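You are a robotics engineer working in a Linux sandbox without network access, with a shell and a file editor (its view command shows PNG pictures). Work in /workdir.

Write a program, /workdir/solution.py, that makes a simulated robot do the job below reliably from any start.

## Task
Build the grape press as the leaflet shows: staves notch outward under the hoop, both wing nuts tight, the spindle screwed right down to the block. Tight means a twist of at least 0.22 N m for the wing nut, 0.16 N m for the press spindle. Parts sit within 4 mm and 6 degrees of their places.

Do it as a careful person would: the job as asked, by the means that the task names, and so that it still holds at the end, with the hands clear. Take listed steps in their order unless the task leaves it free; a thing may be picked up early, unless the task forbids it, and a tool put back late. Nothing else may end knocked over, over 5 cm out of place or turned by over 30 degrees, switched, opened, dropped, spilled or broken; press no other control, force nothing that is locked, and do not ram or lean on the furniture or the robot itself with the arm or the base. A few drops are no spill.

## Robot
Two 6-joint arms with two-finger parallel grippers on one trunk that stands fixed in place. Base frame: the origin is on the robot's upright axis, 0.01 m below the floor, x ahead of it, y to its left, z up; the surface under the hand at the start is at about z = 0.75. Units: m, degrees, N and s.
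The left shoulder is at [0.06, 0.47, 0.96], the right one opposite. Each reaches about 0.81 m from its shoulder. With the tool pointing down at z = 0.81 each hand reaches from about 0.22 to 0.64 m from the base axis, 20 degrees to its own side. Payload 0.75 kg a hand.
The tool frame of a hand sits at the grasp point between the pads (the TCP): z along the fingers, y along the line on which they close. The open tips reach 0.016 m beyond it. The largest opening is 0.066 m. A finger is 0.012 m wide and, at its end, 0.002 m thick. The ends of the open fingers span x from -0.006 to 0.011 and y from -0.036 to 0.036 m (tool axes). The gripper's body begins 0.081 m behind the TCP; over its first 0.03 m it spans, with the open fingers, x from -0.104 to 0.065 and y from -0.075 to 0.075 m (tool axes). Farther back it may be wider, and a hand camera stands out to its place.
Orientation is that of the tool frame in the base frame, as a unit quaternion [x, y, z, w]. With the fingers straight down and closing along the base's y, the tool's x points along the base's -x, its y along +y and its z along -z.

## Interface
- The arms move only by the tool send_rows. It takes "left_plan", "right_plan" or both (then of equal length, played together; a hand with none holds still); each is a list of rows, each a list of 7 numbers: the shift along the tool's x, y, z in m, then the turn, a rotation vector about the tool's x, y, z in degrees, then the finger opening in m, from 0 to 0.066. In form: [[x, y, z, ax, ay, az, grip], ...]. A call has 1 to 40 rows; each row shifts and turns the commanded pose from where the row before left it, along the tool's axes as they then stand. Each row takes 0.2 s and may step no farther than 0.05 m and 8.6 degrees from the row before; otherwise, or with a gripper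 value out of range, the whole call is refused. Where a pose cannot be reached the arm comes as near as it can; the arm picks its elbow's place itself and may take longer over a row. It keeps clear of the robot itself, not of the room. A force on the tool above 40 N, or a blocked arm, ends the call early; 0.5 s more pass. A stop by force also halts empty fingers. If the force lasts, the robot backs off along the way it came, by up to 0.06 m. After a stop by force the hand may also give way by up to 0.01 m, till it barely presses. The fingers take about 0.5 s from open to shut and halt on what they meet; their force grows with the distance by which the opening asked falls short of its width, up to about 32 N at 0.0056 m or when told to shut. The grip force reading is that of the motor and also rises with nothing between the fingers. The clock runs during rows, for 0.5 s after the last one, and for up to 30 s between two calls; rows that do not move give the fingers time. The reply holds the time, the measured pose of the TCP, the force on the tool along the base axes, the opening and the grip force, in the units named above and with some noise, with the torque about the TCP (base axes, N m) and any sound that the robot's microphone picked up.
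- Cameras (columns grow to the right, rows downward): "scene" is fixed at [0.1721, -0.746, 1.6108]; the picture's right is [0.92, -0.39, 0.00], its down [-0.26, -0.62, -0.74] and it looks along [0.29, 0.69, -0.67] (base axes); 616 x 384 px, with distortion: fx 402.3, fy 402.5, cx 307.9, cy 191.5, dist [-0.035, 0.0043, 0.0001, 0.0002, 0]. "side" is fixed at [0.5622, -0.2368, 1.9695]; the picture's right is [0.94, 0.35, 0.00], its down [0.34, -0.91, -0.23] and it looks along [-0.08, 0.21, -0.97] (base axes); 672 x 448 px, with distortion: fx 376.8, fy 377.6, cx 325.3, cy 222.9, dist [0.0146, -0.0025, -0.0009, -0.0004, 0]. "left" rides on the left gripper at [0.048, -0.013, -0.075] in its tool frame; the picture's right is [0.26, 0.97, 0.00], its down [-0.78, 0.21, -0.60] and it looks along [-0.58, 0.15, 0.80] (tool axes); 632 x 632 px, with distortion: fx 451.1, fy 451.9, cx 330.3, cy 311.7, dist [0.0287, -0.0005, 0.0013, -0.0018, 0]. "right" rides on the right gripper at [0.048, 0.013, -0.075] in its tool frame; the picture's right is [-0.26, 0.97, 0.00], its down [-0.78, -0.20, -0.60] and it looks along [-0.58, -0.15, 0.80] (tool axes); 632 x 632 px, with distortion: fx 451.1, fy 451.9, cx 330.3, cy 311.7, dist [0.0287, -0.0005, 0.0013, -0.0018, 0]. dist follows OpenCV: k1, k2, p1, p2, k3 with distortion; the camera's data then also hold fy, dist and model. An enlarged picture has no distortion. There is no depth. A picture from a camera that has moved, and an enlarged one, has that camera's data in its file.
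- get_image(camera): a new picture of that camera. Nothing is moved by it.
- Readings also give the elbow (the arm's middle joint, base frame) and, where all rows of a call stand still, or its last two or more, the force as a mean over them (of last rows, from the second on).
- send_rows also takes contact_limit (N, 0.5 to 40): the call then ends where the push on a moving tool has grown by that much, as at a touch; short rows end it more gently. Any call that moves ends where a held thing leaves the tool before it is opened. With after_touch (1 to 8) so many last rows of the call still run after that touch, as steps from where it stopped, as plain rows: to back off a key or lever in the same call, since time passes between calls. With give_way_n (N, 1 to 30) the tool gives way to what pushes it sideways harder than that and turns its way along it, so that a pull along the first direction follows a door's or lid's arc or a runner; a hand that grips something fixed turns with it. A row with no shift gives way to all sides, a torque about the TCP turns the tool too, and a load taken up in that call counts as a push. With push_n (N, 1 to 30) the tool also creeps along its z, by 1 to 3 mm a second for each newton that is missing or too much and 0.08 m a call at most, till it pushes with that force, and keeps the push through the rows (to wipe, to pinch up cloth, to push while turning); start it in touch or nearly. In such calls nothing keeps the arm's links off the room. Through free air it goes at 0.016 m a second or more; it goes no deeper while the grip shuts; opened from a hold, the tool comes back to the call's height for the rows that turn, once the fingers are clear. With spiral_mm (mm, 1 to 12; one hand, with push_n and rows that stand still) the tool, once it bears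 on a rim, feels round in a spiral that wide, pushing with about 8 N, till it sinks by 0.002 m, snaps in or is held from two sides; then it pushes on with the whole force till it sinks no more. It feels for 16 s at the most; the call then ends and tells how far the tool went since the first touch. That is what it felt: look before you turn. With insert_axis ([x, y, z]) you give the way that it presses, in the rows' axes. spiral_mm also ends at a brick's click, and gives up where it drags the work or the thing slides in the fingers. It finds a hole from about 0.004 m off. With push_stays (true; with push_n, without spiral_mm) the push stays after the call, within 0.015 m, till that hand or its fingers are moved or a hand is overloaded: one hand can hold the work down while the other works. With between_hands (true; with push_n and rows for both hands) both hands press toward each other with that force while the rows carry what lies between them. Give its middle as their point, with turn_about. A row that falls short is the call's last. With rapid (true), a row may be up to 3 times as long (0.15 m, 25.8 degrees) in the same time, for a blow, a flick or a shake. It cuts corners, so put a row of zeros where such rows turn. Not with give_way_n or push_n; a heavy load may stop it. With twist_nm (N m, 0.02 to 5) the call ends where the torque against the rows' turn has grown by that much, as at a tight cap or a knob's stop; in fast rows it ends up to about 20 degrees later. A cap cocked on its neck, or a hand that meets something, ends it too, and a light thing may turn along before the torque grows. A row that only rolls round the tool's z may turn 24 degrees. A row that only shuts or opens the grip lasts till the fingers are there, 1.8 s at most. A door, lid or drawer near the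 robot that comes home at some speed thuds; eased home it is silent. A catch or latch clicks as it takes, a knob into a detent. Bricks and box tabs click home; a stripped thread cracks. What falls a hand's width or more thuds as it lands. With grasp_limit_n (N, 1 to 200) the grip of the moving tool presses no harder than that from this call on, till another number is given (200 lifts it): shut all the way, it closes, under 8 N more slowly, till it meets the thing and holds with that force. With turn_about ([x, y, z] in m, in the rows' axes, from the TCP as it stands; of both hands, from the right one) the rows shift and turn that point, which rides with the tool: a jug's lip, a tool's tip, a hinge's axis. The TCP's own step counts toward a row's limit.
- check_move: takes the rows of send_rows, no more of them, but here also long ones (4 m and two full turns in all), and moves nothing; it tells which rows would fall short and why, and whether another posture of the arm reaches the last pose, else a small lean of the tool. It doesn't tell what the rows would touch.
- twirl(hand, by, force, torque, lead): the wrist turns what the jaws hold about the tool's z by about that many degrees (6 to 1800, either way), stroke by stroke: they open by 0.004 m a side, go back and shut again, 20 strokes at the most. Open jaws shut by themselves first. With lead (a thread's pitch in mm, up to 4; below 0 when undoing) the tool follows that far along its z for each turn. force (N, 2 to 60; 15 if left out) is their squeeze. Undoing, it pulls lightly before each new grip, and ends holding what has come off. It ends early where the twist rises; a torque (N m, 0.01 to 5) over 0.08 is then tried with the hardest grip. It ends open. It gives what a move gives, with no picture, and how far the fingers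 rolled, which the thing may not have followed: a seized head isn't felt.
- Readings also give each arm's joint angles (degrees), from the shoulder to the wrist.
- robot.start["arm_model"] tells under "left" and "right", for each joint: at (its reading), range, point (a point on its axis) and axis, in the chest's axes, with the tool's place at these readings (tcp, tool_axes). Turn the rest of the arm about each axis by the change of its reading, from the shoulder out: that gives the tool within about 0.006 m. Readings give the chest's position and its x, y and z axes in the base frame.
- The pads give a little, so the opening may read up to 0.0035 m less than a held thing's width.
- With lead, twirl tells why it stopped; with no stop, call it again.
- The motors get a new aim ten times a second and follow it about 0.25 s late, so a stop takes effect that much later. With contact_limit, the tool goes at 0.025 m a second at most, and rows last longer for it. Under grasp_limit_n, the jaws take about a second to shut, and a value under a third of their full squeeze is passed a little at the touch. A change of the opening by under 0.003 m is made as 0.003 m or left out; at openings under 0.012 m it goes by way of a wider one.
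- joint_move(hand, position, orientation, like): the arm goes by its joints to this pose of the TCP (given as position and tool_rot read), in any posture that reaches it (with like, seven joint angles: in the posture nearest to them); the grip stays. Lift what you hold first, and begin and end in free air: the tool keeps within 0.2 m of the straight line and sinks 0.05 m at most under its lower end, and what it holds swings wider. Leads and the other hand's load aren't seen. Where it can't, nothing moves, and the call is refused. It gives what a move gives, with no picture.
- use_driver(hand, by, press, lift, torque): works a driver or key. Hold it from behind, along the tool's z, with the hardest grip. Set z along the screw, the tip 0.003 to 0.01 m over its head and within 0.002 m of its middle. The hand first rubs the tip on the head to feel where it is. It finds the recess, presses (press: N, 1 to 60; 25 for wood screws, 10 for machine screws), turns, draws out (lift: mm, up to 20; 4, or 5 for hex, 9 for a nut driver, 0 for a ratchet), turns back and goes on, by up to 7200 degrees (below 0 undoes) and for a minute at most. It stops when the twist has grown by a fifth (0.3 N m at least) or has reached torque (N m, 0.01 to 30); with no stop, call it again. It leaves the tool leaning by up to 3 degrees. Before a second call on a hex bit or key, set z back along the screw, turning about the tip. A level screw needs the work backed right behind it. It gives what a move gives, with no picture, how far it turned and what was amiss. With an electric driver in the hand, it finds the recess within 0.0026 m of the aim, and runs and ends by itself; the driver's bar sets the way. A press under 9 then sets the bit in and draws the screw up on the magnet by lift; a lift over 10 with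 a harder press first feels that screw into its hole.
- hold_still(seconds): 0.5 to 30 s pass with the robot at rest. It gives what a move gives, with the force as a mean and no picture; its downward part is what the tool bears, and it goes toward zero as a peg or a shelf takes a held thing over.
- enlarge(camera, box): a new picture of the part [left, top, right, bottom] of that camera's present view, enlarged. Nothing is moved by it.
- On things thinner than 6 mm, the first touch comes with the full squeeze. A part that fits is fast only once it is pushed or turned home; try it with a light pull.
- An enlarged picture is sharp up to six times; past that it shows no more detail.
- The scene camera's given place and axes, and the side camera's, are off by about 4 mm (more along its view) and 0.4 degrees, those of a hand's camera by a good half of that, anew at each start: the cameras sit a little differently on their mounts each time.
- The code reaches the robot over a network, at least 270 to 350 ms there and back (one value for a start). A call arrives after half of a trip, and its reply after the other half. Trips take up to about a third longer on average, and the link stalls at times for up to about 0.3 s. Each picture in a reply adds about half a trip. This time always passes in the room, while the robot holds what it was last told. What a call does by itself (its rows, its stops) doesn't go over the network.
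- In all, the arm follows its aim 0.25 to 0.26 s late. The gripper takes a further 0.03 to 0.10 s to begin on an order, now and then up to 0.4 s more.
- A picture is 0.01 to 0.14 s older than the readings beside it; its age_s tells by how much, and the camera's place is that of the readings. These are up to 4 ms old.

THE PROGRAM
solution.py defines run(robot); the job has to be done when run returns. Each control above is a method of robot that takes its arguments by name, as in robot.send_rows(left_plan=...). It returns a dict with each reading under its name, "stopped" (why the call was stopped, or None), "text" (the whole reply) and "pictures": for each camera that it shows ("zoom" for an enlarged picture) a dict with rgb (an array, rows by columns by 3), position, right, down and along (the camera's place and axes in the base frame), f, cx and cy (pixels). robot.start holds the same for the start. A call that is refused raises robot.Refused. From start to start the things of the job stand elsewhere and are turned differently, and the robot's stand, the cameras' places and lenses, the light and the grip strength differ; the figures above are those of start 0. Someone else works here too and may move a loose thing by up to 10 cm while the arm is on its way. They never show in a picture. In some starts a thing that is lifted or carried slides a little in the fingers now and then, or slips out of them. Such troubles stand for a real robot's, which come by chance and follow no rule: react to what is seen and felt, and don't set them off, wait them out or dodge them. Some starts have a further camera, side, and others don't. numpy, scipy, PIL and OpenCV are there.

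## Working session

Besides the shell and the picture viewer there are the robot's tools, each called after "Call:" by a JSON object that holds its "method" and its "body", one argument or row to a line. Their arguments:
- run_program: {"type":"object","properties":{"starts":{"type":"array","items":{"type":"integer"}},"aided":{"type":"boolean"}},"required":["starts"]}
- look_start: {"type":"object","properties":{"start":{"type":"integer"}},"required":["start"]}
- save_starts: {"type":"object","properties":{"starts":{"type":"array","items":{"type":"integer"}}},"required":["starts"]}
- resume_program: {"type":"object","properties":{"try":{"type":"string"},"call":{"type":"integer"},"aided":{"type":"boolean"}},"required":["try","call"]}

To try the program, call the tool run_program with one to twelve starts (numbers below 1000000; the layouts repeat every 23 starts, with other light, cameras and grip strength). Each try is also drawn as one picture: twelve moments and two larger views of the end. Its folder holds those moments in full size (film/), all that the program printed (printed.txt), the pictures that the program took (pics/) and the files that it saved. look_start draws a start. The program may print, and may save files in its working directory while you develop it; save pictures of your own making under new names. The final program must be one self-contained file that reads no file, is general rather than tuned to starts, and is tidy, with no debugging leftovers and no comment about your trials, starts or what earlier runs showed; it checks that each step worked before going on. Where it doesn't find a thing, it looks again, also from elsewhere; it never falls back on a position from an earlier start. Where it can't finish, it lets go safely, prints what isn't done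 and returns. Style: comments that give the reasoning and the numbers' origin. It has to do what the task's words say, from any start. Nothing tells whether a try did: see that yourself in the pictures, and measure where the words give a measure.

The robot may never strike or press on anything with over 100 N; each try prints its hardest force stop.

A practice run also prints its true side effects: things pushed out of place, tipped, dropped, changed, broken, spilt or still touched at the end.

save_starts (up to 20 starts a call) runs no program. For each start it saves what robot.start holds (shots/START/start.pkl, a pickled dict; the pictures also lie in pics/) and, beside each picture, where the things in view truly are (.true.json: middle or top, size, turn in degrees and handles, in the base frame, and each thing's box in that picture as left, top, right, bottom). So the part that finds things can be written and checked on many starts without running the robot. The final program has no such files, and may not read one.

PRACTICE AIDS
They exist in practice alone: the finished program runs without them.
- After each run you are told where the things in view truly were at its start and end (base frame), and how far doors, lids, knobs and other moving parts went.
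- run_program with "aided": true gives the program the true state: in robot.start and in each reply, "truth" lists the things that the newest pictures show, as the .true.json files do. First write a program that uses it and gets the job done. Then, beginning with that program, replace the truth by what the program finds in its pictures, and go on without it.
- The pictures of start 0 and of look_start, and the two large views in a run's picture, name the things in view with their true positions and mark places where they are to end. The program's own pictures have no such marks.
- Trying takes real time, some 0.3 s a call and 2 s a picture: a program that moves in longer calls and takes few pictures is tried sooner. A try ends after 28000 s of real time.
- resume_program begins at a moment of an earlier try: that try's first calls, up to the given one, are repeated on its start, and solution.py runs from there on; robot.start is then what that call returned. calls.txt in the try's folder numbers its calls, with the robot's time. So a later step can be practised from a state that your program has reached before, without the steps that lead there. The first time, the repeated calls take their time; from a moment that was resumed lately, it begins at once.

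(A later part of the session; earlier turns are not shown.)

View /tmp/m.png

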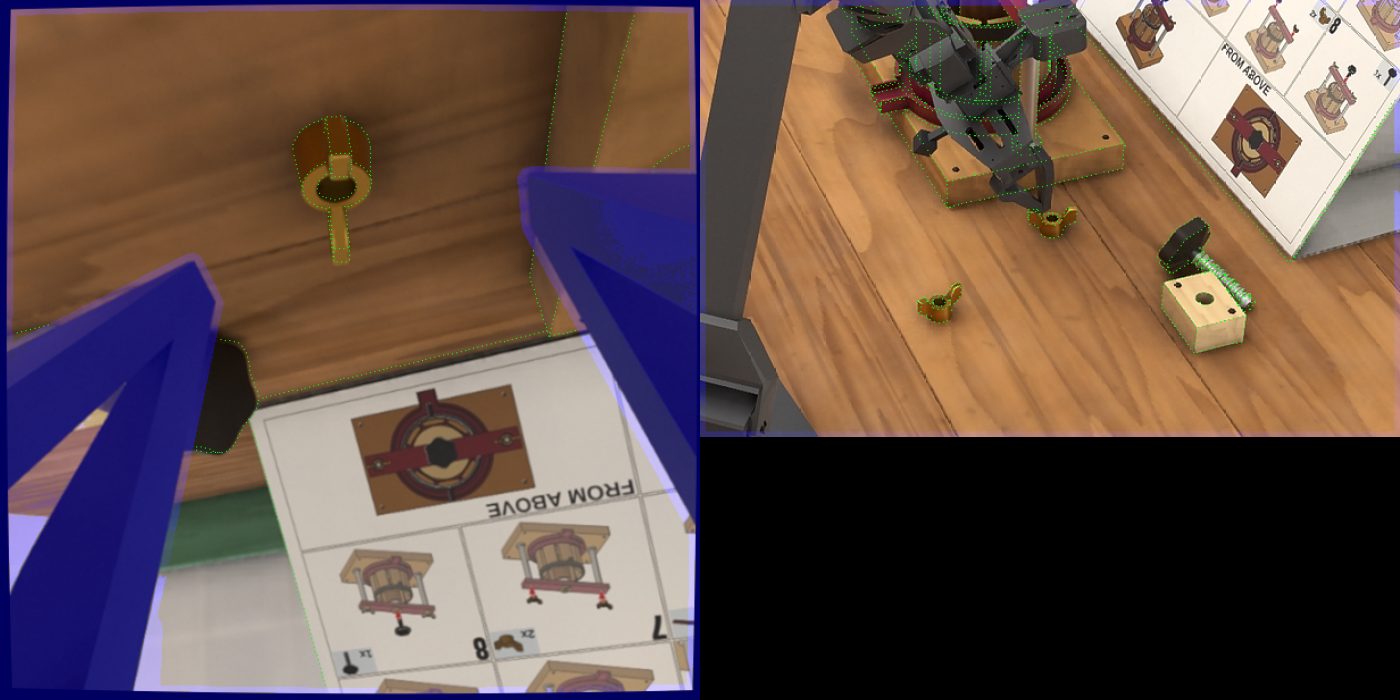

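```bash
cd /workdir && cat src/p4_plan.py
```

```text
# ---------------------------------------------------------------------------------------------
# Planning. Costs have no unit: about 1 is "a little awkward", infinite is "can't be done".
# ---------------------------------------------------------------------------------------------

AMPLE = 25  # room enough for fast moves, in which the soft arm is off its path by up to 15 mm
RUNG = 15  # between the heights of a way up
REGRASP_COST = 8
TABLE_EDGE, TABLE_SIDE = 230, 540  # a thing is on the table from this x on, and this far to either side of the press
STEPS_UP = shift(np.outer([0, 25], Z))  # the hand comes and goes from straight above


def room(points, things, slack=0):
    """For each thing (row) and each set of points (column), their distance less some slack, up to AMPLE."""
    out = np.full((len(things), len(points)), float(AMPLE))
    points, slack = np.float32(points), np.broadcast_to(slack, points.shape[:2])
    low, high = points.min((0, 1)), points.max((0, 1))
    for gaps, thing in zip(out, things):
        mesh = thing.kind.mesh
        if norm(thing.middle - np.clip(thing.middle, low, high)) < mesh.radius + AMPLE + slack.max():
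            local = apply(np.float32(inv(thing.pose)), points)
            x, y, z = np.moveaxis(abs(local - np.float32(mesh.middle)) - np.float32(mesh.half), -1, 0)
            near = np.maximum(np.maximum(x, y), z) < AMPLE + slack
            apart = np.min([distance(solid, *local[near].T) for solid in thing.kind.solids], 0)
            if thing.kind is STAVE and thing.seat is not None:
                apart += 4  # loose in its pocket, its top gives way by that much to a fingertip
            np.minimum.at(gaps, np.nonzero(near)[0], apart - slack[near])
    return out


def slack_of(hand):
    """The room that dots of the hand need: behind the fingertips they stand farther apart, and a wrong angle tells more."""
    return np.clip(0.07 * (16 - hand[:, 2]), 0, 6)


def strain(joints, give=0):
    """The cost of postures near a straight elbow or wrist, or near the end of the shoulder's or the roll's range."""
    _, shoulder, elbow, _, wrist, roll = np.moveaxis(joints, -1, 0)
    excess = [(shoulder - 66) / 2, (62 - elbow) / 7, (35 - wrist) / 12, (12 - wrist) / 1.5, (abs(roll) - 145) / 15]
    return np.where(in_reach(joints, give), (np.maximum(excess, 0) ** 2).sum(0), np.inf)


def crowding(gap):
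    return np.where(gap > 1, (5 / np.maximum(gap, 1)) ** 2, np.inf)


def exposure(places):
    """The cost of handling things near the table's edge: a stave that slips bounces as far as 150 mm."""
    return np.maximum(TABLE_EDGE + 170 - places[..., 0], 0) / 25


def grasp_cost(arm, tools, kg=0, give=0):
    """The cost of pinching from above, best with a level closing line, and of lifting; obstacles aside."""
    cost = np.full(tools.shape[:-2], np.inf)
    fair = (tools[..., 2, 2] < -0.1 + 0.02 * give) & (abs(tools[..., 2, 1]) < 0.45)
    fair &= norm(apply(tools, np.negative(LINKS[5])) - arm.shoulder, axis=-1) < 640  # saves time
    if fair.any():
        # The camera sees a held thing best from below the fingers, with the tool leaning by some 30 degrees.
        tilt = np.degrees(np.arctan2(-tools[fair][:, 2, 0], -tools[fair][:, 2, 2]))
        joints = arm.solve(tools[fair])
        heavy = np.maximum(arm.burden(joints, kg) - (STALL - 1), 0) / 0.3
        cost[fair] = strain(joints, give) + ((tilt - 30) / 35) ** 2 + (4 * tools[fair][:, 2, 1]) ** 2 + heavy ** 2
        for balk in arm.balks:
            cost[fair] += 20 * (abs(joints - balk) < [3, 6, 12, 20, 15, 20]).all(-1)
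    return cost


@functools.cache
def grasps_of(kind):
    """Tool poses in a thing's frame, all round each pinch where the fingers are clear of it, their widths and costs."""
    found = []
    for (point, line, width, cost, bite), sign in itertools.product(kind.pinches, (1, -1)):
        frame = shift(point) @ yaw(heading(sign * line) - 90) @ turn(90 * sign * line[2] * X)
        step = 2.5 if cost >= REGRASP_COST else 7.5  # a last resort serves where reach is tight
        tools = frame @ aimed(ORIGIN, 0, np.arange(-180, 180, step)) @ shift(bite * Z)
        clear = room(apply(tools, finger_dots(width + STRADDLE)), [Thing(kind, np.eye(4))])[0] > 0
        found += [(tool, width, cost) for tool in tools[clear]]
    return [np.array(column) for column in zip(*found)]


def raised(arm, tool, foot, heights):
    """Tool poses that have a point of the tool, the foot of what it holds, so much higher.

    Where the elbow would have to straighten, the tool leans back about that point: a degree gains some 4 mm.
    """
    wrist, shoulder = apply(tool, np.negative(LINKS[5])), arm.shoulder + arm.faults[:3]
    leans = turn(np.outer(np.arange(0, 25, 0.25), apply(yaw(heading(wrist - shoulder)), -Y)), apply(tool, foot))
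    rises = np.multiply.outer(heights, Z)
    stretch = norm(apply(leans, wrist) + rises[..., None, :] - shoulder, axis=-1)
    return shift(rises) @ leans[np.maximum(stretch, max(587, norm(wrist - shoulder) + 1)).argmin(-1)] @ tool


def way_up(arm, tool, foot=TIP):
    """Joint readings that raise the tool rung by rung. High up, where leaning no longer helps, the shoulder lifts on."""
    joints = arm.solve(raised(arm, tool, foot, np.arange(20) * RUNG))
    last = int(np.cumprod((in_reach(joints, 8) & (joints[:, 2] > min(joints[0, 2], 39) - 2))[1:]).sum())
    joints[last:] = joints[last]
    joints[last:, 1] -= np.arange(20 - last) * np.degrees(RUNG / norm(place_of(tool) - arm.shoulder))
    return joints


def drawn_in(arm, lengths):
    """Tool poses that are so much nearer to the shoulder than now, at the same height."""
    return shift(np.outer(lengths, apply(yaw(heading(arm.shoulder - place_of(arm.tool))), X))) @ arm.tool


# One carry: the tool's pose in the thing's frame, the pinch's width, the thing's pose once it is
# pinched, where it is to go, and whether that is a goal rather than a spot on the table.
Carry = namedtuple('Carry', 'cost arm grasp width start target final')


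def straddle(thing, carry):
    """The opening with which the fingers come down round a thing; where they stand askew to it, a wider one."""
    if np.allclose(carry.start, thing.pose):
        return carry.width + STRADDLE
    openings = carry.width + STRADDLE + np.arange(0, 40, 4)
    gaps = room(apply(carry.start @ carry.grasp, list(map(finger_dots, openings))), [thing])[0]
    return openings[(gaps >= min(gaps.max(), 5)).argmax()]


class Scene:
    """What stands where, and which moves that leaves."""

    def __init__(self, arms, base):
        self.arms, self.base, self.things = arms, base, [base]
        self.table, self.stand = base.pose[2, 3], Thing(STAND, np.eye(4))
        self.weak_grip = False  # whether it has proved too weak to hold the hoop out by a lug

    def others(self, *left_out):
        held = [arm.held for arm in self.arms]
        return [thing for thing in (*self.things, self.stand) if thing not in left_out and thing not in held]

    def bodies(self, *left_out):
        return [thing.body for thing in self.others(self.stand, *left_out)]

    def unseated(self, kind):
        return [thing for thing in self.things if thing.kind is kind and thing.seat is None]

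    def at_press(self, thing, margin=5):
        return (abs(apply(inv(self.base.pose), thing.middle)[:2]) - margin < [85, 130]).all()

    def missing(self, kind):
        return STOCK.get(kind, 1) - sum(thing.kind is kind for thing in self.things)

    def elbow_room(self, arm, joints):
        """For each posture, the room round the forearm."""
        return room(apply(arm.frames(joints)[2], FOREARM), self.others(), FOREARM_RADIUS).min(0)

    def leeway(self, arm, joints):
        """For each posture, the room round forearm, open hand and what it holds."""
        dots = [arm.hand(arm.gap), apply(arm.in_hand, arm.held.kind.dots)] if arm.held else [arm.hand(WIDE_OPEN)]
        points = apply(arm.frames(joints)[5], np.concatenate(dots))
        return np.min([*room(points, self.others()), self.elbow_room(arm, joints), points[..., 2].min(1) - self.table], 0)

    def route(self, arm, tool):
        """Joint readings that take the arm to a tool pose: up as far as needed, across, and down."""
        up, down = (way_up(arm, end, place_of(arm.in_hand) if arm.held else TIP) for end in (arm.tool, tool))
        # Along the way the arm needs to be no freer than it ever gets above its ends.
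        free = [self.leeway(arm, way) for way in (up, down)]
        needed = min(AMPLE, *(gaps.max() for gaps in free)) - 2
        first, last = (np.flatnonzero(gaps > needed)[::2] for gaps in free)
        heights = [arm.frames(way)[5, :, 2, 3] for way in (up, down)]
        for i, j in sorted(itertools.product(first, last), key=lambda pair: sum(pair) + max(pair)):
            if arm.held and heights[0][i] < heights[1][j] - RUNG and i < first[-1]:
                continue  # a loaded shoulder falls behind, so it does its lifting first
            across = sweep([up[i], down[j]], arm)
            if self.leeway(arm, np.linspace(up[i], down[j], 2 * len(across))).min() > needed - 1:
                return np.concatenate([up[1:i + 1], across, down[:j][::-1]])
        return np.concatenate([up[1:], sweep([up[-1], PARKED, down[-1]], arm), down[-2::-1]])

    def way_in(self, arm):
        """Joint readings that slide the held thing over the table till it is near enough for the shoulder to lift."""
        kind = arm.held.kind
        if arm.burden(arm.joints, kind.kg) < LIFTABLE:
            return []
        tools = yaw(np.arange(-20, 21), arm.shoulder)[:, None] @ drawn_in(arm, np.arange(16) * 12)
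        joints, dots = arm.solve(tools), np.concatenate([arm.hand(arm.gap), apply(arm.in_hand, kind.dots)])
        # Raised a little, so that what it lies on does not count.
        gaps = np.array([room(apply(above(row, 8), dots), self.others()).min(0) for row in tools])
        aside = abs((tools @ arm.in_hand)[..., 1, 3] - self.base.pose[1, 3])
        free = (gaps > min(gaps[20, 0] - 2, 12)) & in_reach(joints, 8) & (aside < max(aside[20, 0] + 5, TABLE_SIDE))
        unseen, ways, queue = set(map(tuple, np.argwhere(free))), {(20, 0): []}, [(20, 0)]
        for i, j in queue:
            for cell in (i, j + 1), (i - 1, j + 1), (i + 1, j + 1), (i - 1, j), (i + 1, j):
                if cell in unseen and cell not in ways:
                    ways[cell] = ways[i, j] + [joints[cell]]
                    queue.append(cell)
        burdens = np.maximum(arm.burden(joints, kind.kg), LIFTABLE)
        return ways[min(ways, key=lambda cell: burdens[cell] + len(ways[cell]) / 500)]

    def reach_costs(self, kind, poses):
        """The cost of each grasp (last axis) for each arm with a thing at each pose (first axis), on a bare table.

        In place of a pose there may be a row of them, one for each grasp.
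        """
        tools = poses.reshape(len(poses), -1, 4, 4) @ grasps_of(kind)[0]
        costs = np.stack([grasp_cost(arm, tools, kind.kg) for arm in self.arms])
        for arm, cost in zip(self.arms, costs):
            fair = np.isfinite(cost)
            cost[fair] += np.where(arm.lowest(tools[fair]) > self.table + 6, 0, np.inf)
        return costs.swapaxes(0, 1)

    def first_pinches(self, thing):
        """For each arm and grasp: the cost of taking a thing where it is, and its pose once it is pinched.

        A thin part or a lying stave that no hand can face squarely is pinched askew, and swivels to fit the fingers.
        """
        grasps, widths, _ = grasps_of(thing.kind)
        tips, angles = apply(thing.pose @ grasps, TIP), np.arange(-40, 41, 10)
        poses = shift(tips) @ yaw(angles)[:, None] @ shift(-tips) @ thing.pose
        swivels = widths < (35 if thing.kind is STAVE and lean(thing.pose) > 45 else 15)
        askew = np.where(swivels, REGRASP_COST + abs(angles[:, None, None]) / 4, np.inf)
        askew[angles == 0] = 0
        costs = self.reach_costs(thing.kind, poses) + askew
        return costs.min(0), poses[costs.argmin(0), np.arange(len(grasps))]

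    def obstacle_cost(self, arm, opening, tool, others):
        hand = arm.hand(opening)
        points, slack = apply(STEPS_UP @ tool, hand), slack_of(hand)
        if (points[0, :, 2] - slack).min() < self.table - 0.5:
            return np.inf
        return float(crowding(min(room(points, others, slack).min(), self.elbow_room(arm, arm.solve(tool[None]))[0] / 2)))

    def spots(self, thing, like=None):
        """Poses on free patches of the table, within easy reach, in which a thing can be set down.

        like: a pose whose lean it is to have there, though it may not stay so.
        """
        places = np.array([(x, self.base.pose[1, 3] + y, self.table + 10)
                           for x in range(290, 600, 30) for y in range(-480, 481, 30)])
        size = norm(thing.kind.mesh.corners[:, :2], axis=1).max() + (25 if thing.kind is SPINDLE else 0)
        disc = np.concatenate([apply(yaw(np.arange(0, 360, 15)), r * X) for r in np.linspace(5, size + 30, 5)])
        gaps = [room(places[:, None] + rings, self.others(thing)).min(0) for rings in (disc * size / (size + 30), disc)]
        reach = norm([places - arm.shoulder for arm in self.arms], axis=2)
        cost = crowding(gaps[0] / 3) + crowding(gaps[1] + 30) * 50 + exposure(places - size * X)
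        chosen = []
        for wanted in (reach.max(0), reach[0], reach[1]) * 2:  # handy for both arms, for the left, for the right
            best = np.argmin(cost + ((wanted - 480) / 80) ** 2)
            if np.isfinite(cost[best]):
                chosen.append(places[best] - 10 * Z)
            cost = np.where(norm(places - places[best], axis=1) < 70, np.inf, cost)
        rests = thing.rests if like is None else [grounded(thing.kind.mesh, like)]
        turns = yaw(np.arange(0, 360 if lean(np.array(rests)).max() > 10 else thing.kind.period or 1, 15))
        return np.array([shift(place) @ way @ rest for place in chosen for way in turns for rest in rests]
                        ).reshape(-1, 4, 4)

    def plan(self, thing, goals, goal_costs=0, limit=np.inf, regrasps=0):
        """The first carry of the cheapest way, with up to so many regrasps, to get a thing to a goal; or None.

        Costs start out without obstacles; those of the best way are filled in until it stays the best.
        """
        if not len(goals):
            return None
        kind, others, first_spot = thing.kind, self.others(thing), 1 + len(goals)
        grasps, widths, doubts = grasps_of(kind)
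        doubts = doubts + 40 * (widths == LUG) * self.weak_grip
        poses = np.concatenate([thing.pose[None], goals] + ([self.spots(thing)] if regrasps else []))
        first, starts = self.first_pinches(thing)
        cost, checked = np.concatenate([first[None], self.reach_costs(kind, poses[1:])]) + doubts / 2, set()
        for k, arm in enumerate(self.arms):
            if arm.held is thing:  # the grasp it has is a sure one: it costs half, and may pass the limits a little
                checked.add((0, k, len(grasps)))
                grasps, widths = np.concatenate([grasps, inv(arm.in_hand)[None]]), np.r_[widths, arm.gap]
                cost = np.pad(cost[1:], [(1, 0), (0, 0), (0, 1)], constant_values=np.inf)
                cost[:, k, -1] = np.r_[0, grasp_cost(arm, poses[1:] @ grasps[-1], kind.kg, 6) / 2]
        cost[1:first_spot] += np.reshape(goal_costs, (-1, 1, 1))
        cost[1:] += exposure(place_of(poses[1:]))[:, None, None] / 2
        if kind in (NUT, SPINDLE) and np.allclose(place_of(goals), place_of(goals[0])):
            # The goals are turns about a thread, and the first stroke must be long for it to catch.
            blocked = [np.roll(cost[1:first_spot], k, 0) > 7 for k in range(len(goals) // 3 + 1)]
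            cost[1:first_spot] += 20 * np.maximum.accumulate(blocked).mean(0) ** 2
        while True:
            # What is still to pay once the thing is at a pose, with no regrasp left, with one, and so on.
            to_pay = [np.r_[np.inf, np.zeros(len(goals)), np.full(len(poses) - first_spot, np.inf)][:, None, None]]
            for _ in range(regrasps):
                onward = (cost[first_spot:] + (cost + to_pay[-1]).min(0)).min((1, 2), keepdims=True)
                to_pay.append(np.concatenate([to_pay[0][:first_spot], REGRASP_COST + onward]))
            nodes, stop = [], 0
            while not 0 < stop < first_spot:
                start, total = stop, cost[stop] + cost + to_pay.pop()
                if total.min() >= limit:
                    return None
                stop, k, g = np.unravel_index(total.argmin(), total.shape)
                if not nodes:
                    carry = Carry(total.min(), self.arms[k], grasps[g], widths[g],
                                  thing.pose if self.arms[k].held else starts[k, g], poses[stop], stop < first_spot)
                nodes += [(start, k, g), (stop, k, g)]
            if checked.issuperset(nodes):
                return carry
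            for stop, k, g in set(nodes) - checked:
                arm, pose, opening = self.arms[k], poses[stop], widths[g] + (LET_GO if stop < first_spot else STRADDLE)
                if stop == 0:
                    pose, opening = carry.start, straddle(thing, carry)
                    before, after = room(apply(np.array([thing.pose, pose]), kind.dots), others).T
                    if (after < np.minimum(before - 0.5, 3)).any():  # it would swivel into something
                        cost[0, k, g] = np.inf
                elif kind is SPINDLE and stop < first_spot:
                    opening = WIDE_OPEN  # to rise past its knob
                hand = arm.hand(opening)
                coming = room(apply(STEPS_UP @ pose @ grasps[g], hand), [Thing(kind, poses[stop])], slack_of(hand) / 2)
                cost[stop, k, g] += self.obstacle_cost(arm, opening, pose @ grasps[g], others)
                if coming.min() < -0.5 and g < len(doubts):  # the hand would brush the thing itself
                    cost[stop, k, g] = np.inf
            checked.update(nodes)

    def can_take(self, thing, *gone):
        """Whether a hand could carry a thing off, were some others gone."""
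        scene = Scene(self.arms, self.base)
        scene.things = self.others(self.stand, *gone)
        return bool(scene.plan(thing, scene.spots(thing)))

    def pushes(self, thing, angle, moves):
        """Ways to push a thing along with the fingertips: the arm, the fingers' opening, and a tool pose for each move."""
        dots, ahead, others = apply(thing.pose, thing.kind.dots), apply(yaw(angle), X), self.others(thing)
        along, aside, up = apply(yaw(-angle), dots - thing.middle).T
        heel, hooked = dots[(along + abs(aside) + up / 2).argmin()], thing.kind is HOOP
        way, tilt, roll = grid(np.arange(0, 360, 7.5), np.arange(-20, 66, 2.5), [0, -30, 30])
        tilts = np.outer(np.linspace(1, 0.7 if hooked else 1, len(moves)), tilt)
        if hooked:  # it is drawn from within, and leaning fingers that come down on its wall wedge it the right way
            heel = place_of(thing.pose) + 63 * ahead + 7 * Z
        # Two fingertips side by side keep it from veering; shut ones fit into narrower gaps.
        for opening, behind, arm in itertools.product((20, 0), (10, 22), self.arms):
            tools = moves[:, None] @ aimed(heel - behind * ahead + 5 * Z, way, tilts) @ yaw(roll, TIP)
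            askew = abs(tools[0, :, :3, 1] @ ahead) + abs(tools[0, :, 2, 1])
            cost = strain(arm.solve(tools)).max(0) / 6 + (tilt / 50) ** 2 + opening / 4 * askew
            cost[arm.lowest(tools[0]) < self.table + 6] = np.inf
            for k in np.argsort(cost)[:min(np.sum(cost < 5), 120)]:
                if ((hooked or room(apply(STEPS_UP @ tools[0, k], arm.hand(opening)), [thing]).min() > 2)
                        and all(self.obstacle_cost(arm, opening, tool, others) < 10 for tool in tools[:, k])):
                    yield arm, opening, tools[:, k]

    def plan_shove(self, thing):
        """A short push, best towards the robot, after which a hand can take a thing; and its pose then."""
        if thing.kind is BEAM and abs(lean(thing.pose) - 90) < 30:  # pushed near its top edge, it falls flat
            angle = heading(-thing.pose[:3, 2])
            for push in self.pushes(thing, angle, shift(apply(yaw(angle), [(0, 0, 22), (20, 0, 24), (50, 0, 26)]))):
                return *push, thing.pose
        relief, handy = Relief(self.table, self.bodies(thing)), [350, np.clip(thing.middle[1], -300, 300), self.table]
        cost = {(length, angle): norm(thing.middle + apply(yaw(angle), length * X) - handy) + 1.1 * length
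                for length in (40, 80, 120) for angle in range(0, 360, 15)}
        for length, angle in sorted(cost, key=cost.get):
            moves = shift(np.outer(np.arange(0, length + 21, 20), apply(yaw(angle), X)))
            poses = relief.drop(thing.kind, thing.pose, moves[:-1])[0] @ thing.pose
            ends = apply(poses[[0, -1]], thing.kind.dots)[..., 0].min(1)
            # It must not run into anything, nor get near the table's edge.
            if np.diff(poses[:, 2, 3]).max() < 3 and ends[1] > min(ends[0], TABLE_EDGE + 20):
                push = next(self.pushes(thing, angle, moves), None)
                if push and self.can_take(Thing(thing.kind, poses[-1]), thing):
                    return *push, poses[-1]
        raise Trouble(f'no hand can get at the {thing.kind.name}')

    def pocket_costs(self, pockets):
        """For each set of filled pockets (as bits), the cost of filling each of the others next.

        Staves that are in get in the hand's way at the other pockets, so the order matters.
        """
        staves = [Thing(STAVE, pocket, pocket) for pocket in pockets]
        fixed = [thing for thing in self.things if thing.kind is not STAVE]
        grasps, widths, doubts = grasps_of(STAVE)
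        loose = self.unseated(STAVE)
        # A grasp that few staves offer where they stand has to be got on a free spot.
        at_once = np.sort(self.reach_costs(STAVE, np.array([thing.pose for thing in loose])), 0)[:3].max(0)
        fetch = np.minimum(at_once, REGRASP_COST + self.reach_costs(STAVE, self.spots(loose[0])).min(0))
        filled = (np.arange(256)[:, None] >> np.arange(8)) % 2 == 1
        step = np.full((256, 8), 1000.0)
        costs = self.reach_costs(STAVE, pockets) + fetch + doubts
        for k, arm, g in np.argwhere(np.isfinite(costs)):
            hand = self.arms[arm].hand(widths[g] + LET_GO)
            gaps = room(apply(STEPS_UP @ pockets[k] @ grasps[g], hand), staves + fixed, slack_of(hand)).min(1)
            gap = np.minimum(np.where(filled, gaps[:8], AMPLE).min(1), gaps[8:].min())
            step[:, k] = np.minimum(step[:, k], costs[k, arm, g] + crowding(gap - 1.5))  # they won't stand dead straight
        rest, choices = np.zeros(256), np.zeros((256, 8))
        for bits in range(254, -1, -1):
            later = np.where(filled[bits], np.inf, rest[bits | 1 << np.arange(8)])
            rest[bits] = (step[bits] + later).min()
            choices[bits] = later + 3 * (step[bits] + later)  # weighted, so that no handy stave lures it off the best order
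        return choices - choices.min(1, keepdims=True)

    def viewpoints(self, arm, body, near):
        """Tool poses from which the hand's camera sees a body: one close to it and to a posture, then from other sides."""
        mesh, pose = body
        point = apply(pose, mesh.middle)
        ways = heading(point - arm.shoulder) + np.arange(-160, 161, 20)
        away, way, tilt = grid([0, 40, 90, 160], ways, np.arange(-10, 71, 10))
        tools = gazing(arm, point, max(140, 2.2 * mesh.radius + 50) + away, way, tilt)
        joints = arm.solve(tools)
        cost = strain(joints) / 2 + away / 50 + ((tilt - 25) / 30) ** 2 + abs(joints - near).max(1) / 40
        sights = place_of(tools @ arm.mount) - point
        blockers = [thing for thing in self.others() if norm(thing.middle - point) > 10]
        while np.isfinite(cost).any():
            k = cost.argmin()
            cost[k] = np.inf
            sight = point + np.outer(np.linspace(0.15, 1, 24), sights[k])
            if room(sight[None], blockers).min() > 3 and self.leeway(arm, joints[k:k + 1])[0] >= AMPLE - 1:
                yield tools[k]
                cost += 8 * np.maximum(sights @ sights[k] / norm(sights, axis=1) / norm(sights[k]) - 0.3, 0)


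def gazing(arm, point, away, way, tilt):
    """Tool poses with a point so far from the camera, in the upper half of its picture, clear of the fingers."""
    seen = apply(arm.mount, np.multiply.outer(away, [0, -0.27, 0.96]))
    return aimed(point, way, tilt) @ shift(TIP - seen)
```

```bash
cd /workdir && cat src/p5_find.py
```

```text
# ---------------------------------------------------------------------------------------------
# Finding the press, calibrating the arms on it, and finding the parts
# ---------------------------------------------------------------------------------------------

SEEN, FAINT, PLAIN = 0.33, 0.42, 0.58  # supports: of a thing where it is expected, and of one found anew
LOPSIDED = 0.05  # by about this much, a true fit's support is less in its weakest direction
# Pictures of these places, with y counted from the press, cover what the arms can reach of the table.
PATCHES = [(x, side * y, 0) for side in (-1, 1) for x, y in ((300, 160), (500, 210), (700, 210),
                                                             (700, 450), (500, 450), (300, 450))]


def level(pose, height):
    return shift([*place_of(pose)[:2], height]) @ yaw(heading(pose[:3, 0]))


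class Lookout:
    """Builds the scene from pictures and keeps it up to date."""

    def __init__(self, robot):
        self.robot = robot
        self.arms = [Arm(robot, name) for name in ('left', 'right')]
        self.fixed = [name for name in ('side', 'scene') if name in robot.start['pictures']]
        self.fixes = {name: np.eye(4) for name in self.fixed}  # from a fixed camera's given pose to its true one
        self.scene = None

    def go(self, arm, tool, opening=None):
        """Take an arm to a tool pose, with the other one out of the way."""
        self.park(*(other for other in self.arms if other is not arm))
        self.drive(arm, tool, opening)

    def drive(self, arm, tool, opening=None):
        for _ in range(6):  # near a straight elbow, the joints' friction alone can stop a call
            if arm.travel(self.scene.route(arm, tool), opening):
                return
        raise Trouble(f'the {arm.name} arm keeps being stopped ({arm.stopped})')

    def park(self, *arms):
        for arm in arms:
            if abs(arm.joints - PARKED).max() > 8:
                self.drive(arm, arm.frames(PARKED)[5])
                arm.jump(PARKED)

    def fixed_view(self, camera, picture):
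        view = View(picture)
        view.pose = self.fixes[camera] @ view.pose
        view.blockers += self.arms[0].bodies() + self.arms[1].bodies()
        return view

    def picture(self, camera):
        return self.fixed_view(camera, self.robot.get_image(camera=camera)['pictures'][camera])

    def enlarged(self, cameras, points, width):
        """Fixed cameras' pictures of patches so wide round those of some points that they have in view."""
        views = []
        for camera, point in itertools.product(cameras, points):
            whole = self.fixed_view(camera, self.robot.start['pictures'][camera])
            centre = whole.project(point)
            if (abs(centre - whole.size / 2) < whole.size / 2).all():
                share = np.clip(width * whole.f / norm(point - place_of(whole.pose)) / whole.size.min(), 1 / 6, 1)
                half = share * whole.size / 2
                centre = np.clip(centre, half, whole.size - half)
                reply = self.robot.enlarge(camera=camera, box=np.int32(np.r_[centre - half, centre + half]).tolist())
                views.append(self.fixed_view(camera, reply['pictures']['zoom']))
        return views

    def find_base(self):
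        """Find the press base with the fixed cameras. Failing that, a hand's camera tells them where to look."""
        for arm in self.arms:
            arm.travel(sweep([arm.joints, PARKED], arm))
            arm.jump(PARKED)
        # It stands before the robot, on a table at about 0.75 m, spout towards it.
        guesses = shift([(540, y, 745) for y in (0, -200, 200, -400, 400)])
        self.scene = Scene(self.arms, Thing(BASE, guesses[0]))
        hand_views = (self.survey([point], 0, ()) for point in place_of(guesses))
        for views in itertools.chain([list(map(self.picture, self.fixed))], hand_views):
            pose, _ = likeliest(views, BASE, guesses, [200, 110, 0, 0, 0, 25], [200, 200, 8, 1, 1, 25], tries=6)
            self.park(*self.arms)
            pose, fit = likeliest(self.enlarged(self.fixed, [apply(pose, 80 * Z)], 420), BASE, [level(pose, 745)],
                                  [60, 60, 0, 0, 0, 8], [60, 60, 8, 0.2, 0.2, 8], tries=6)
            if fit.support > FAINT:
                break
        else:
            raise Trouble('not found: press base')
        self.scene = Scene(self.arms, Thing(BASE, level(pose, np.clip(pose[2, 3], 720, 770))))
        self.middle = self.scene.base.pose @ shift(80 * Z)
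        for camera in self.fixed:
            fit = locate(self.enlarged([camera], [place_of(self.middle)], 330), [self.scene.base.body], self.middle,
                         [20, 20, 0, 0, 0, 3], [15, 15, 15, 0.6, 0.6, 2])
            self.fixes[camera] = inv(fit.move)

    def calibrate(self, arm):
        """Look at the press base from postures as unlike each other as can be had high above the table."""
        base = self.scene.base
        point = apply(base.pose, TRAY_TOP * Z)
        nearest = max(270, norm(point - arm.shoulder) - 480)
        ways = heading(point - arm.shoulder) + np.arange(-50, 51, 25)
        away, way, tilt, roll = grid(nearest + np.array([0, 80, 160]), ways, [15, 25, 40, 55], [0, -70, 70, 150])
        tools = gazing(arm, point, away, way, tilt)
        sight = point - place_of(tools @ arm.mount)
        tools = turn(sight * (roll / away)[:, None], point) @ tools
        joints = arm.solve(tools)
        dots = apply(inv(base.pose) @ tools, arm.hand(WIDE_OPEN))
        # 50 mm over the studs and short of the leaflet: the uncalibrated hand may be 25 mm off.
        joints = joints[(strain(joints) < 1) & (dots[..., 2].min(1) > STUD_TOP + 50) & (dots[..., 0].max(1) < 90)]
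        chosen = [joints[abs(joints[:, [3, 5]]).sum(1).argmin()]]
        while len(chosen) < 9:
            unlike = norm((joints[:, None] - chosen) * [3, 2, 1.5, 1, 1.5, 0.6], axis=2).min(1)
            chosen.append(joints[unlike.argmax()])
        views = []
        while chosen:
            joints = chosen.pop(abs(np.array(chosen) - arm.joints).max(1).argmin())
            self.go(arm, arm.frames(joints)[5], WIDE_OPEN if len(chosen) % 2 else 50)
            views.append(arm.look())
            span = np.array([0, 0, 25, 10, 10, 9]) * (1 if len(arm.sightings) < 4 else 0.4)
            fit = locate(views[-1:], [base.body], views[-1].pose, span, [30, 30, 30, 9, 9, 9], tries=5)
            fit = refine(views[-1:], [base.body], self.middle, [50] * 6, move=fit.move, reaches=(2,))
            if fit.support > 0.45:
                arm.sight(views[-1], fit, self.middle)
                arm.calibrate()
        if len(arm.sightings) < 5 or np.median(arm.calibrate()) > 4:
            raise Trouble(f'the {arm.name} arm could not be calibrated on the press base')
        return views

    def overlook(self, arm, point, aside):
        """A hand's picture of the table round a point, from above all that stands on it and so far to the left."""
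        way = heading(point - arm.shoulder)
        away, ways, tilt = grid([400, 460, 520, 600], way + np.arange(-160, 161, 20), np.arange(-50, 51, 5))
        tools = gazing(arm, point, away, ways, tilt)
        joints, wanted = arm.solve(tools), point + apply(yaw(way), [-200, aside, 400])
        cost = strain(joints) + (norm(place_of(tools @ arm.mount) - wanted, axis=1) / 80) ** 2
        cost += abs(joints - arm.joints).max(1) / 60
        low = apply(tools, arm.hand(WIDE_OPEN))[..., 2].min(1) < self.scene.table + LEAFLET_HIGH + AMPLE
        self.go(arm, tools[np.where(low, np.inf, cost).argmin()], WIDE_OPEN)
        return arm.look()

    def survey(self, points, aside, cameras):
        """Pictures of points on the table from fixed cameras and from the nearer hand."""
        self.park(*self.arms)
        return self.enlarged(cameras, points, 380) + [
            self.overlook(self.arms[int(point[1] < 0)], point, aside * (-1) ** k) for k, point in enumerate(points)]

    def set_true(self, views):
        """Correct the poses of cameras on the things that are known already."""
        for view in views:
            fit = refine([view], self.scene.bodies(), self.middle, [2, 2, 2, 0.3, 0.3, 0.3], reaches=(6, 4, 3))
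            if fit.support > FAINT and fit.count > 60:
                view.pose = inv(fit.move) @ view.pose

    def find_leaflet(self, views):
        base = self.scene.base
        guesses = base.pose @ shift([(x, y, 0) for x in (150, 230) for y in range(-160, 161, 80)])  # behind the press
        pose, fit = likeliest(views, LEAFLET, guesses, [40, 40, 0, 0, 0, 10], [50, 50, 1, 0.1, 0.1, 10], [base.body], 2)
        if fit.support > SEEN:
            self.scene.things.append(Thing(LEAFLET, pose))

    def find(self, kind, rests, views, centres, needed, relief=None):
        """Add the missing things of a kind to the scene, as far as the views give them the support needed.

        relief: what a fallen thing may lie on. Its tint is no help then: lit from above, a stave's is the table's.
        """
        scene, bare = self.scene, (centres[:, None] + apply(yaw(np.arange(0, 360, 20)), 50 * X)).reshape(-1, 3)
        while missing := scene.missing(kind):
            # The rack stays in, since staves are seen against it.
            known = [thing.body for thing in scene.things if (kind, thing.kind) != (STAVE, RACK)]
            for view in views:
                if relief:
                    view.rule_out_edges(scene.bodies())
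                else:
                    view.rule_out_faces(known, kind.tint, bare)
            seen = [recognise(clearest(views, kind, pose, scene.bodies()), kind, pose, 7, scene.bodies(), 20 if relief else 1)
                    for pose in itertools.islice(hunches(views, kind, rests, centres, relief), 10 + 2 * missing)]
            for pose, fit in sorted(seen, key=lambda pair: -pair[1].support - pair[1].weakest):
                # Only the best of a round may be faint: the rest is clearer once that is accounted for.
                # A short outline is more easily matched by chance.
                support = (fit.weakest + LOPSIDED if relief else fit.support) - max(62 - fit.count, 0) / 70
                clear = support > (needed if scene.missing(kind) == missing else PLAIN)
                gaps = room(apply(pose, np.vstack([kind.dots, kind.mesh.middle]))[:, None], scene.things).min(0)
                if scene.missing(kind) and clear and gaps.min() > -5 and gaps[-1] > 2:
                    scene.things.append(Thing(kind, pose))
            if scene.missing(kind) == missing:
                break

    def vanished(self, views, *left_out):
        """The loose things that the views should show, but don't."""
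        for thing in self.scene.others(*left_out):
            if thing.kind.pinches and thing.seat is None:
                others, support = self.scene.bodies(thing), 1
                for view in clearest(views, thing.kind, thing.pose, others)[::-1]:
                    # Far from the press, a camera may misplace it by up to 8 mm.
                    fit = locate([view], [thing.body], shift(thing.middle), [8, 8, 0, 0, 0, 0], [5, 5, 3, 1, 1, 3], others, 1)
                    if fit.count > 40 and (support := fit.support) > 0.3:
                        break
                if support <= 0.3:
                    yield thing

    def search(self, views, centres, fallen):
        """Search squares of the table for all that the scene lacks; True once nothing is missing.

        fallen: things may also lie on their sides, on other things or propped against them.
        """
        scene = self.scene
        for thing in list(self.vanished(views)):
            scene.things.remove(thing)
            centres = np.vstack([centres, [*thing.middle[:2], scene.table]])
        if scene.missing(LEAFLET):
            self.find_leaflet(views)
        for needed in (PLAIN, FAINT):
            self.set_true(views)
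            for kind in STOCK:
                self.find(kind, kind.rests[:2 if kind in (BLOCK, SPINDLE) else 1], views, centres, needed)
        for kind in filter(scene.missing, STOCK if fallen else ()):
            for view, leaflet in itertools.product(views, scene.unseated(LEAFLET)):  # its drawings would mislead
                view.blot(apply(leaflet.pose, LEAFLET.mesh.corners), 1)
            for rests, needed in (kind.rests, PLAIN), ([*kind.rests, *kind.slants], FAINT):
                self.find(kind, rests, views, centres, needed, Relief(scene.table, scene.bodies()))
        return not any(scene.missing(kind) for kind in (LEAFLET, *STOCK))

    def take_stock(self, fallen=False):
        """Search the whole table, from other sides each time, till everything is found."""
        scene, views = self.scene, []
        origin = np.array([0, scene.base.pose[1, 3], scene.table])
        squares = origin + [(x, y, 0) for x in range(260, 830, SQUARE) for y in range(-585, 600, SQUARE)]
        for aside in (80, -160, 240):
            views += self.survey(origin + PATCHES, aside, () if views else self.fixed)
            if self.search(views, squares, fallen):
                return
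            fallen = True
        raise Trouble('not found: ' + ', '.join(kind.name for kind in (LEAFLET, *STOCK) if scene.missing(kind)))

    def find_askew(self, kind, poses, views):
        """Look for a thing at the press that stands as in one of the poses, or leans or is jammed there."""
        scene, spin, found = self.scene, kind.period / 2 if kind in (NUT, SPINDLE) else 10, {}
        self.set_true(views)
        for view in views:
            view.rule_out_edges(scene.bodies())
        spans = [3, 3, 3, 2, 2, spin], [14, 14, 16, 16, 16, spin], [8, 8, 18, 34, 34, spin]
        for span, guess in itertools.product(spans, poses):
            pose, fit = likeliest(views, kind, [guess], span, span, scene.bodies(), 12)
            thing = Thing(kind, pose)
            known = any(other.kind is kind and norm(other.middle - thing.middle) < 25 for other in scene.things)
            if fit.weakest > FAINT - LOPSIDED and fit.count > 60 and not known:
                found[thing] = merit(fit)
        if found:
            scene.things.append(max(found, key=found.get))

    def find_again(self, thing, seats):
        """Find a lost thing: in a seat that it was on its way to, round about, or anywhere on the table."""
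        scene = self.scene
        scene.things.remove(thing)
        near, at_press = np.r_[thing.middle[:2], scene.table], scene.at_press(thing)
        points = near + 100 * at_press * Z + np.outer([0, -40, 40], X)
        views = self.survey(points[:1], 0, self.fixed) + self.survey(points[1:], 200, ())
        if at_press:
            one_a_place = {tuple(place_of(seat).round()): seat for seat in seats}
            self.find_askew(thing.kind, [*one_a_place.values(), thing.pose], views)
        squares = near + [(x, y, 0) for x in (-SQUARE, 0, SQUARE) for y in (-SQUARE, 0, SQUARE)]
        if scene.missing(thing.kind) and not self.search(views, squares, True):
            self.take_stock(fallen=True)
```

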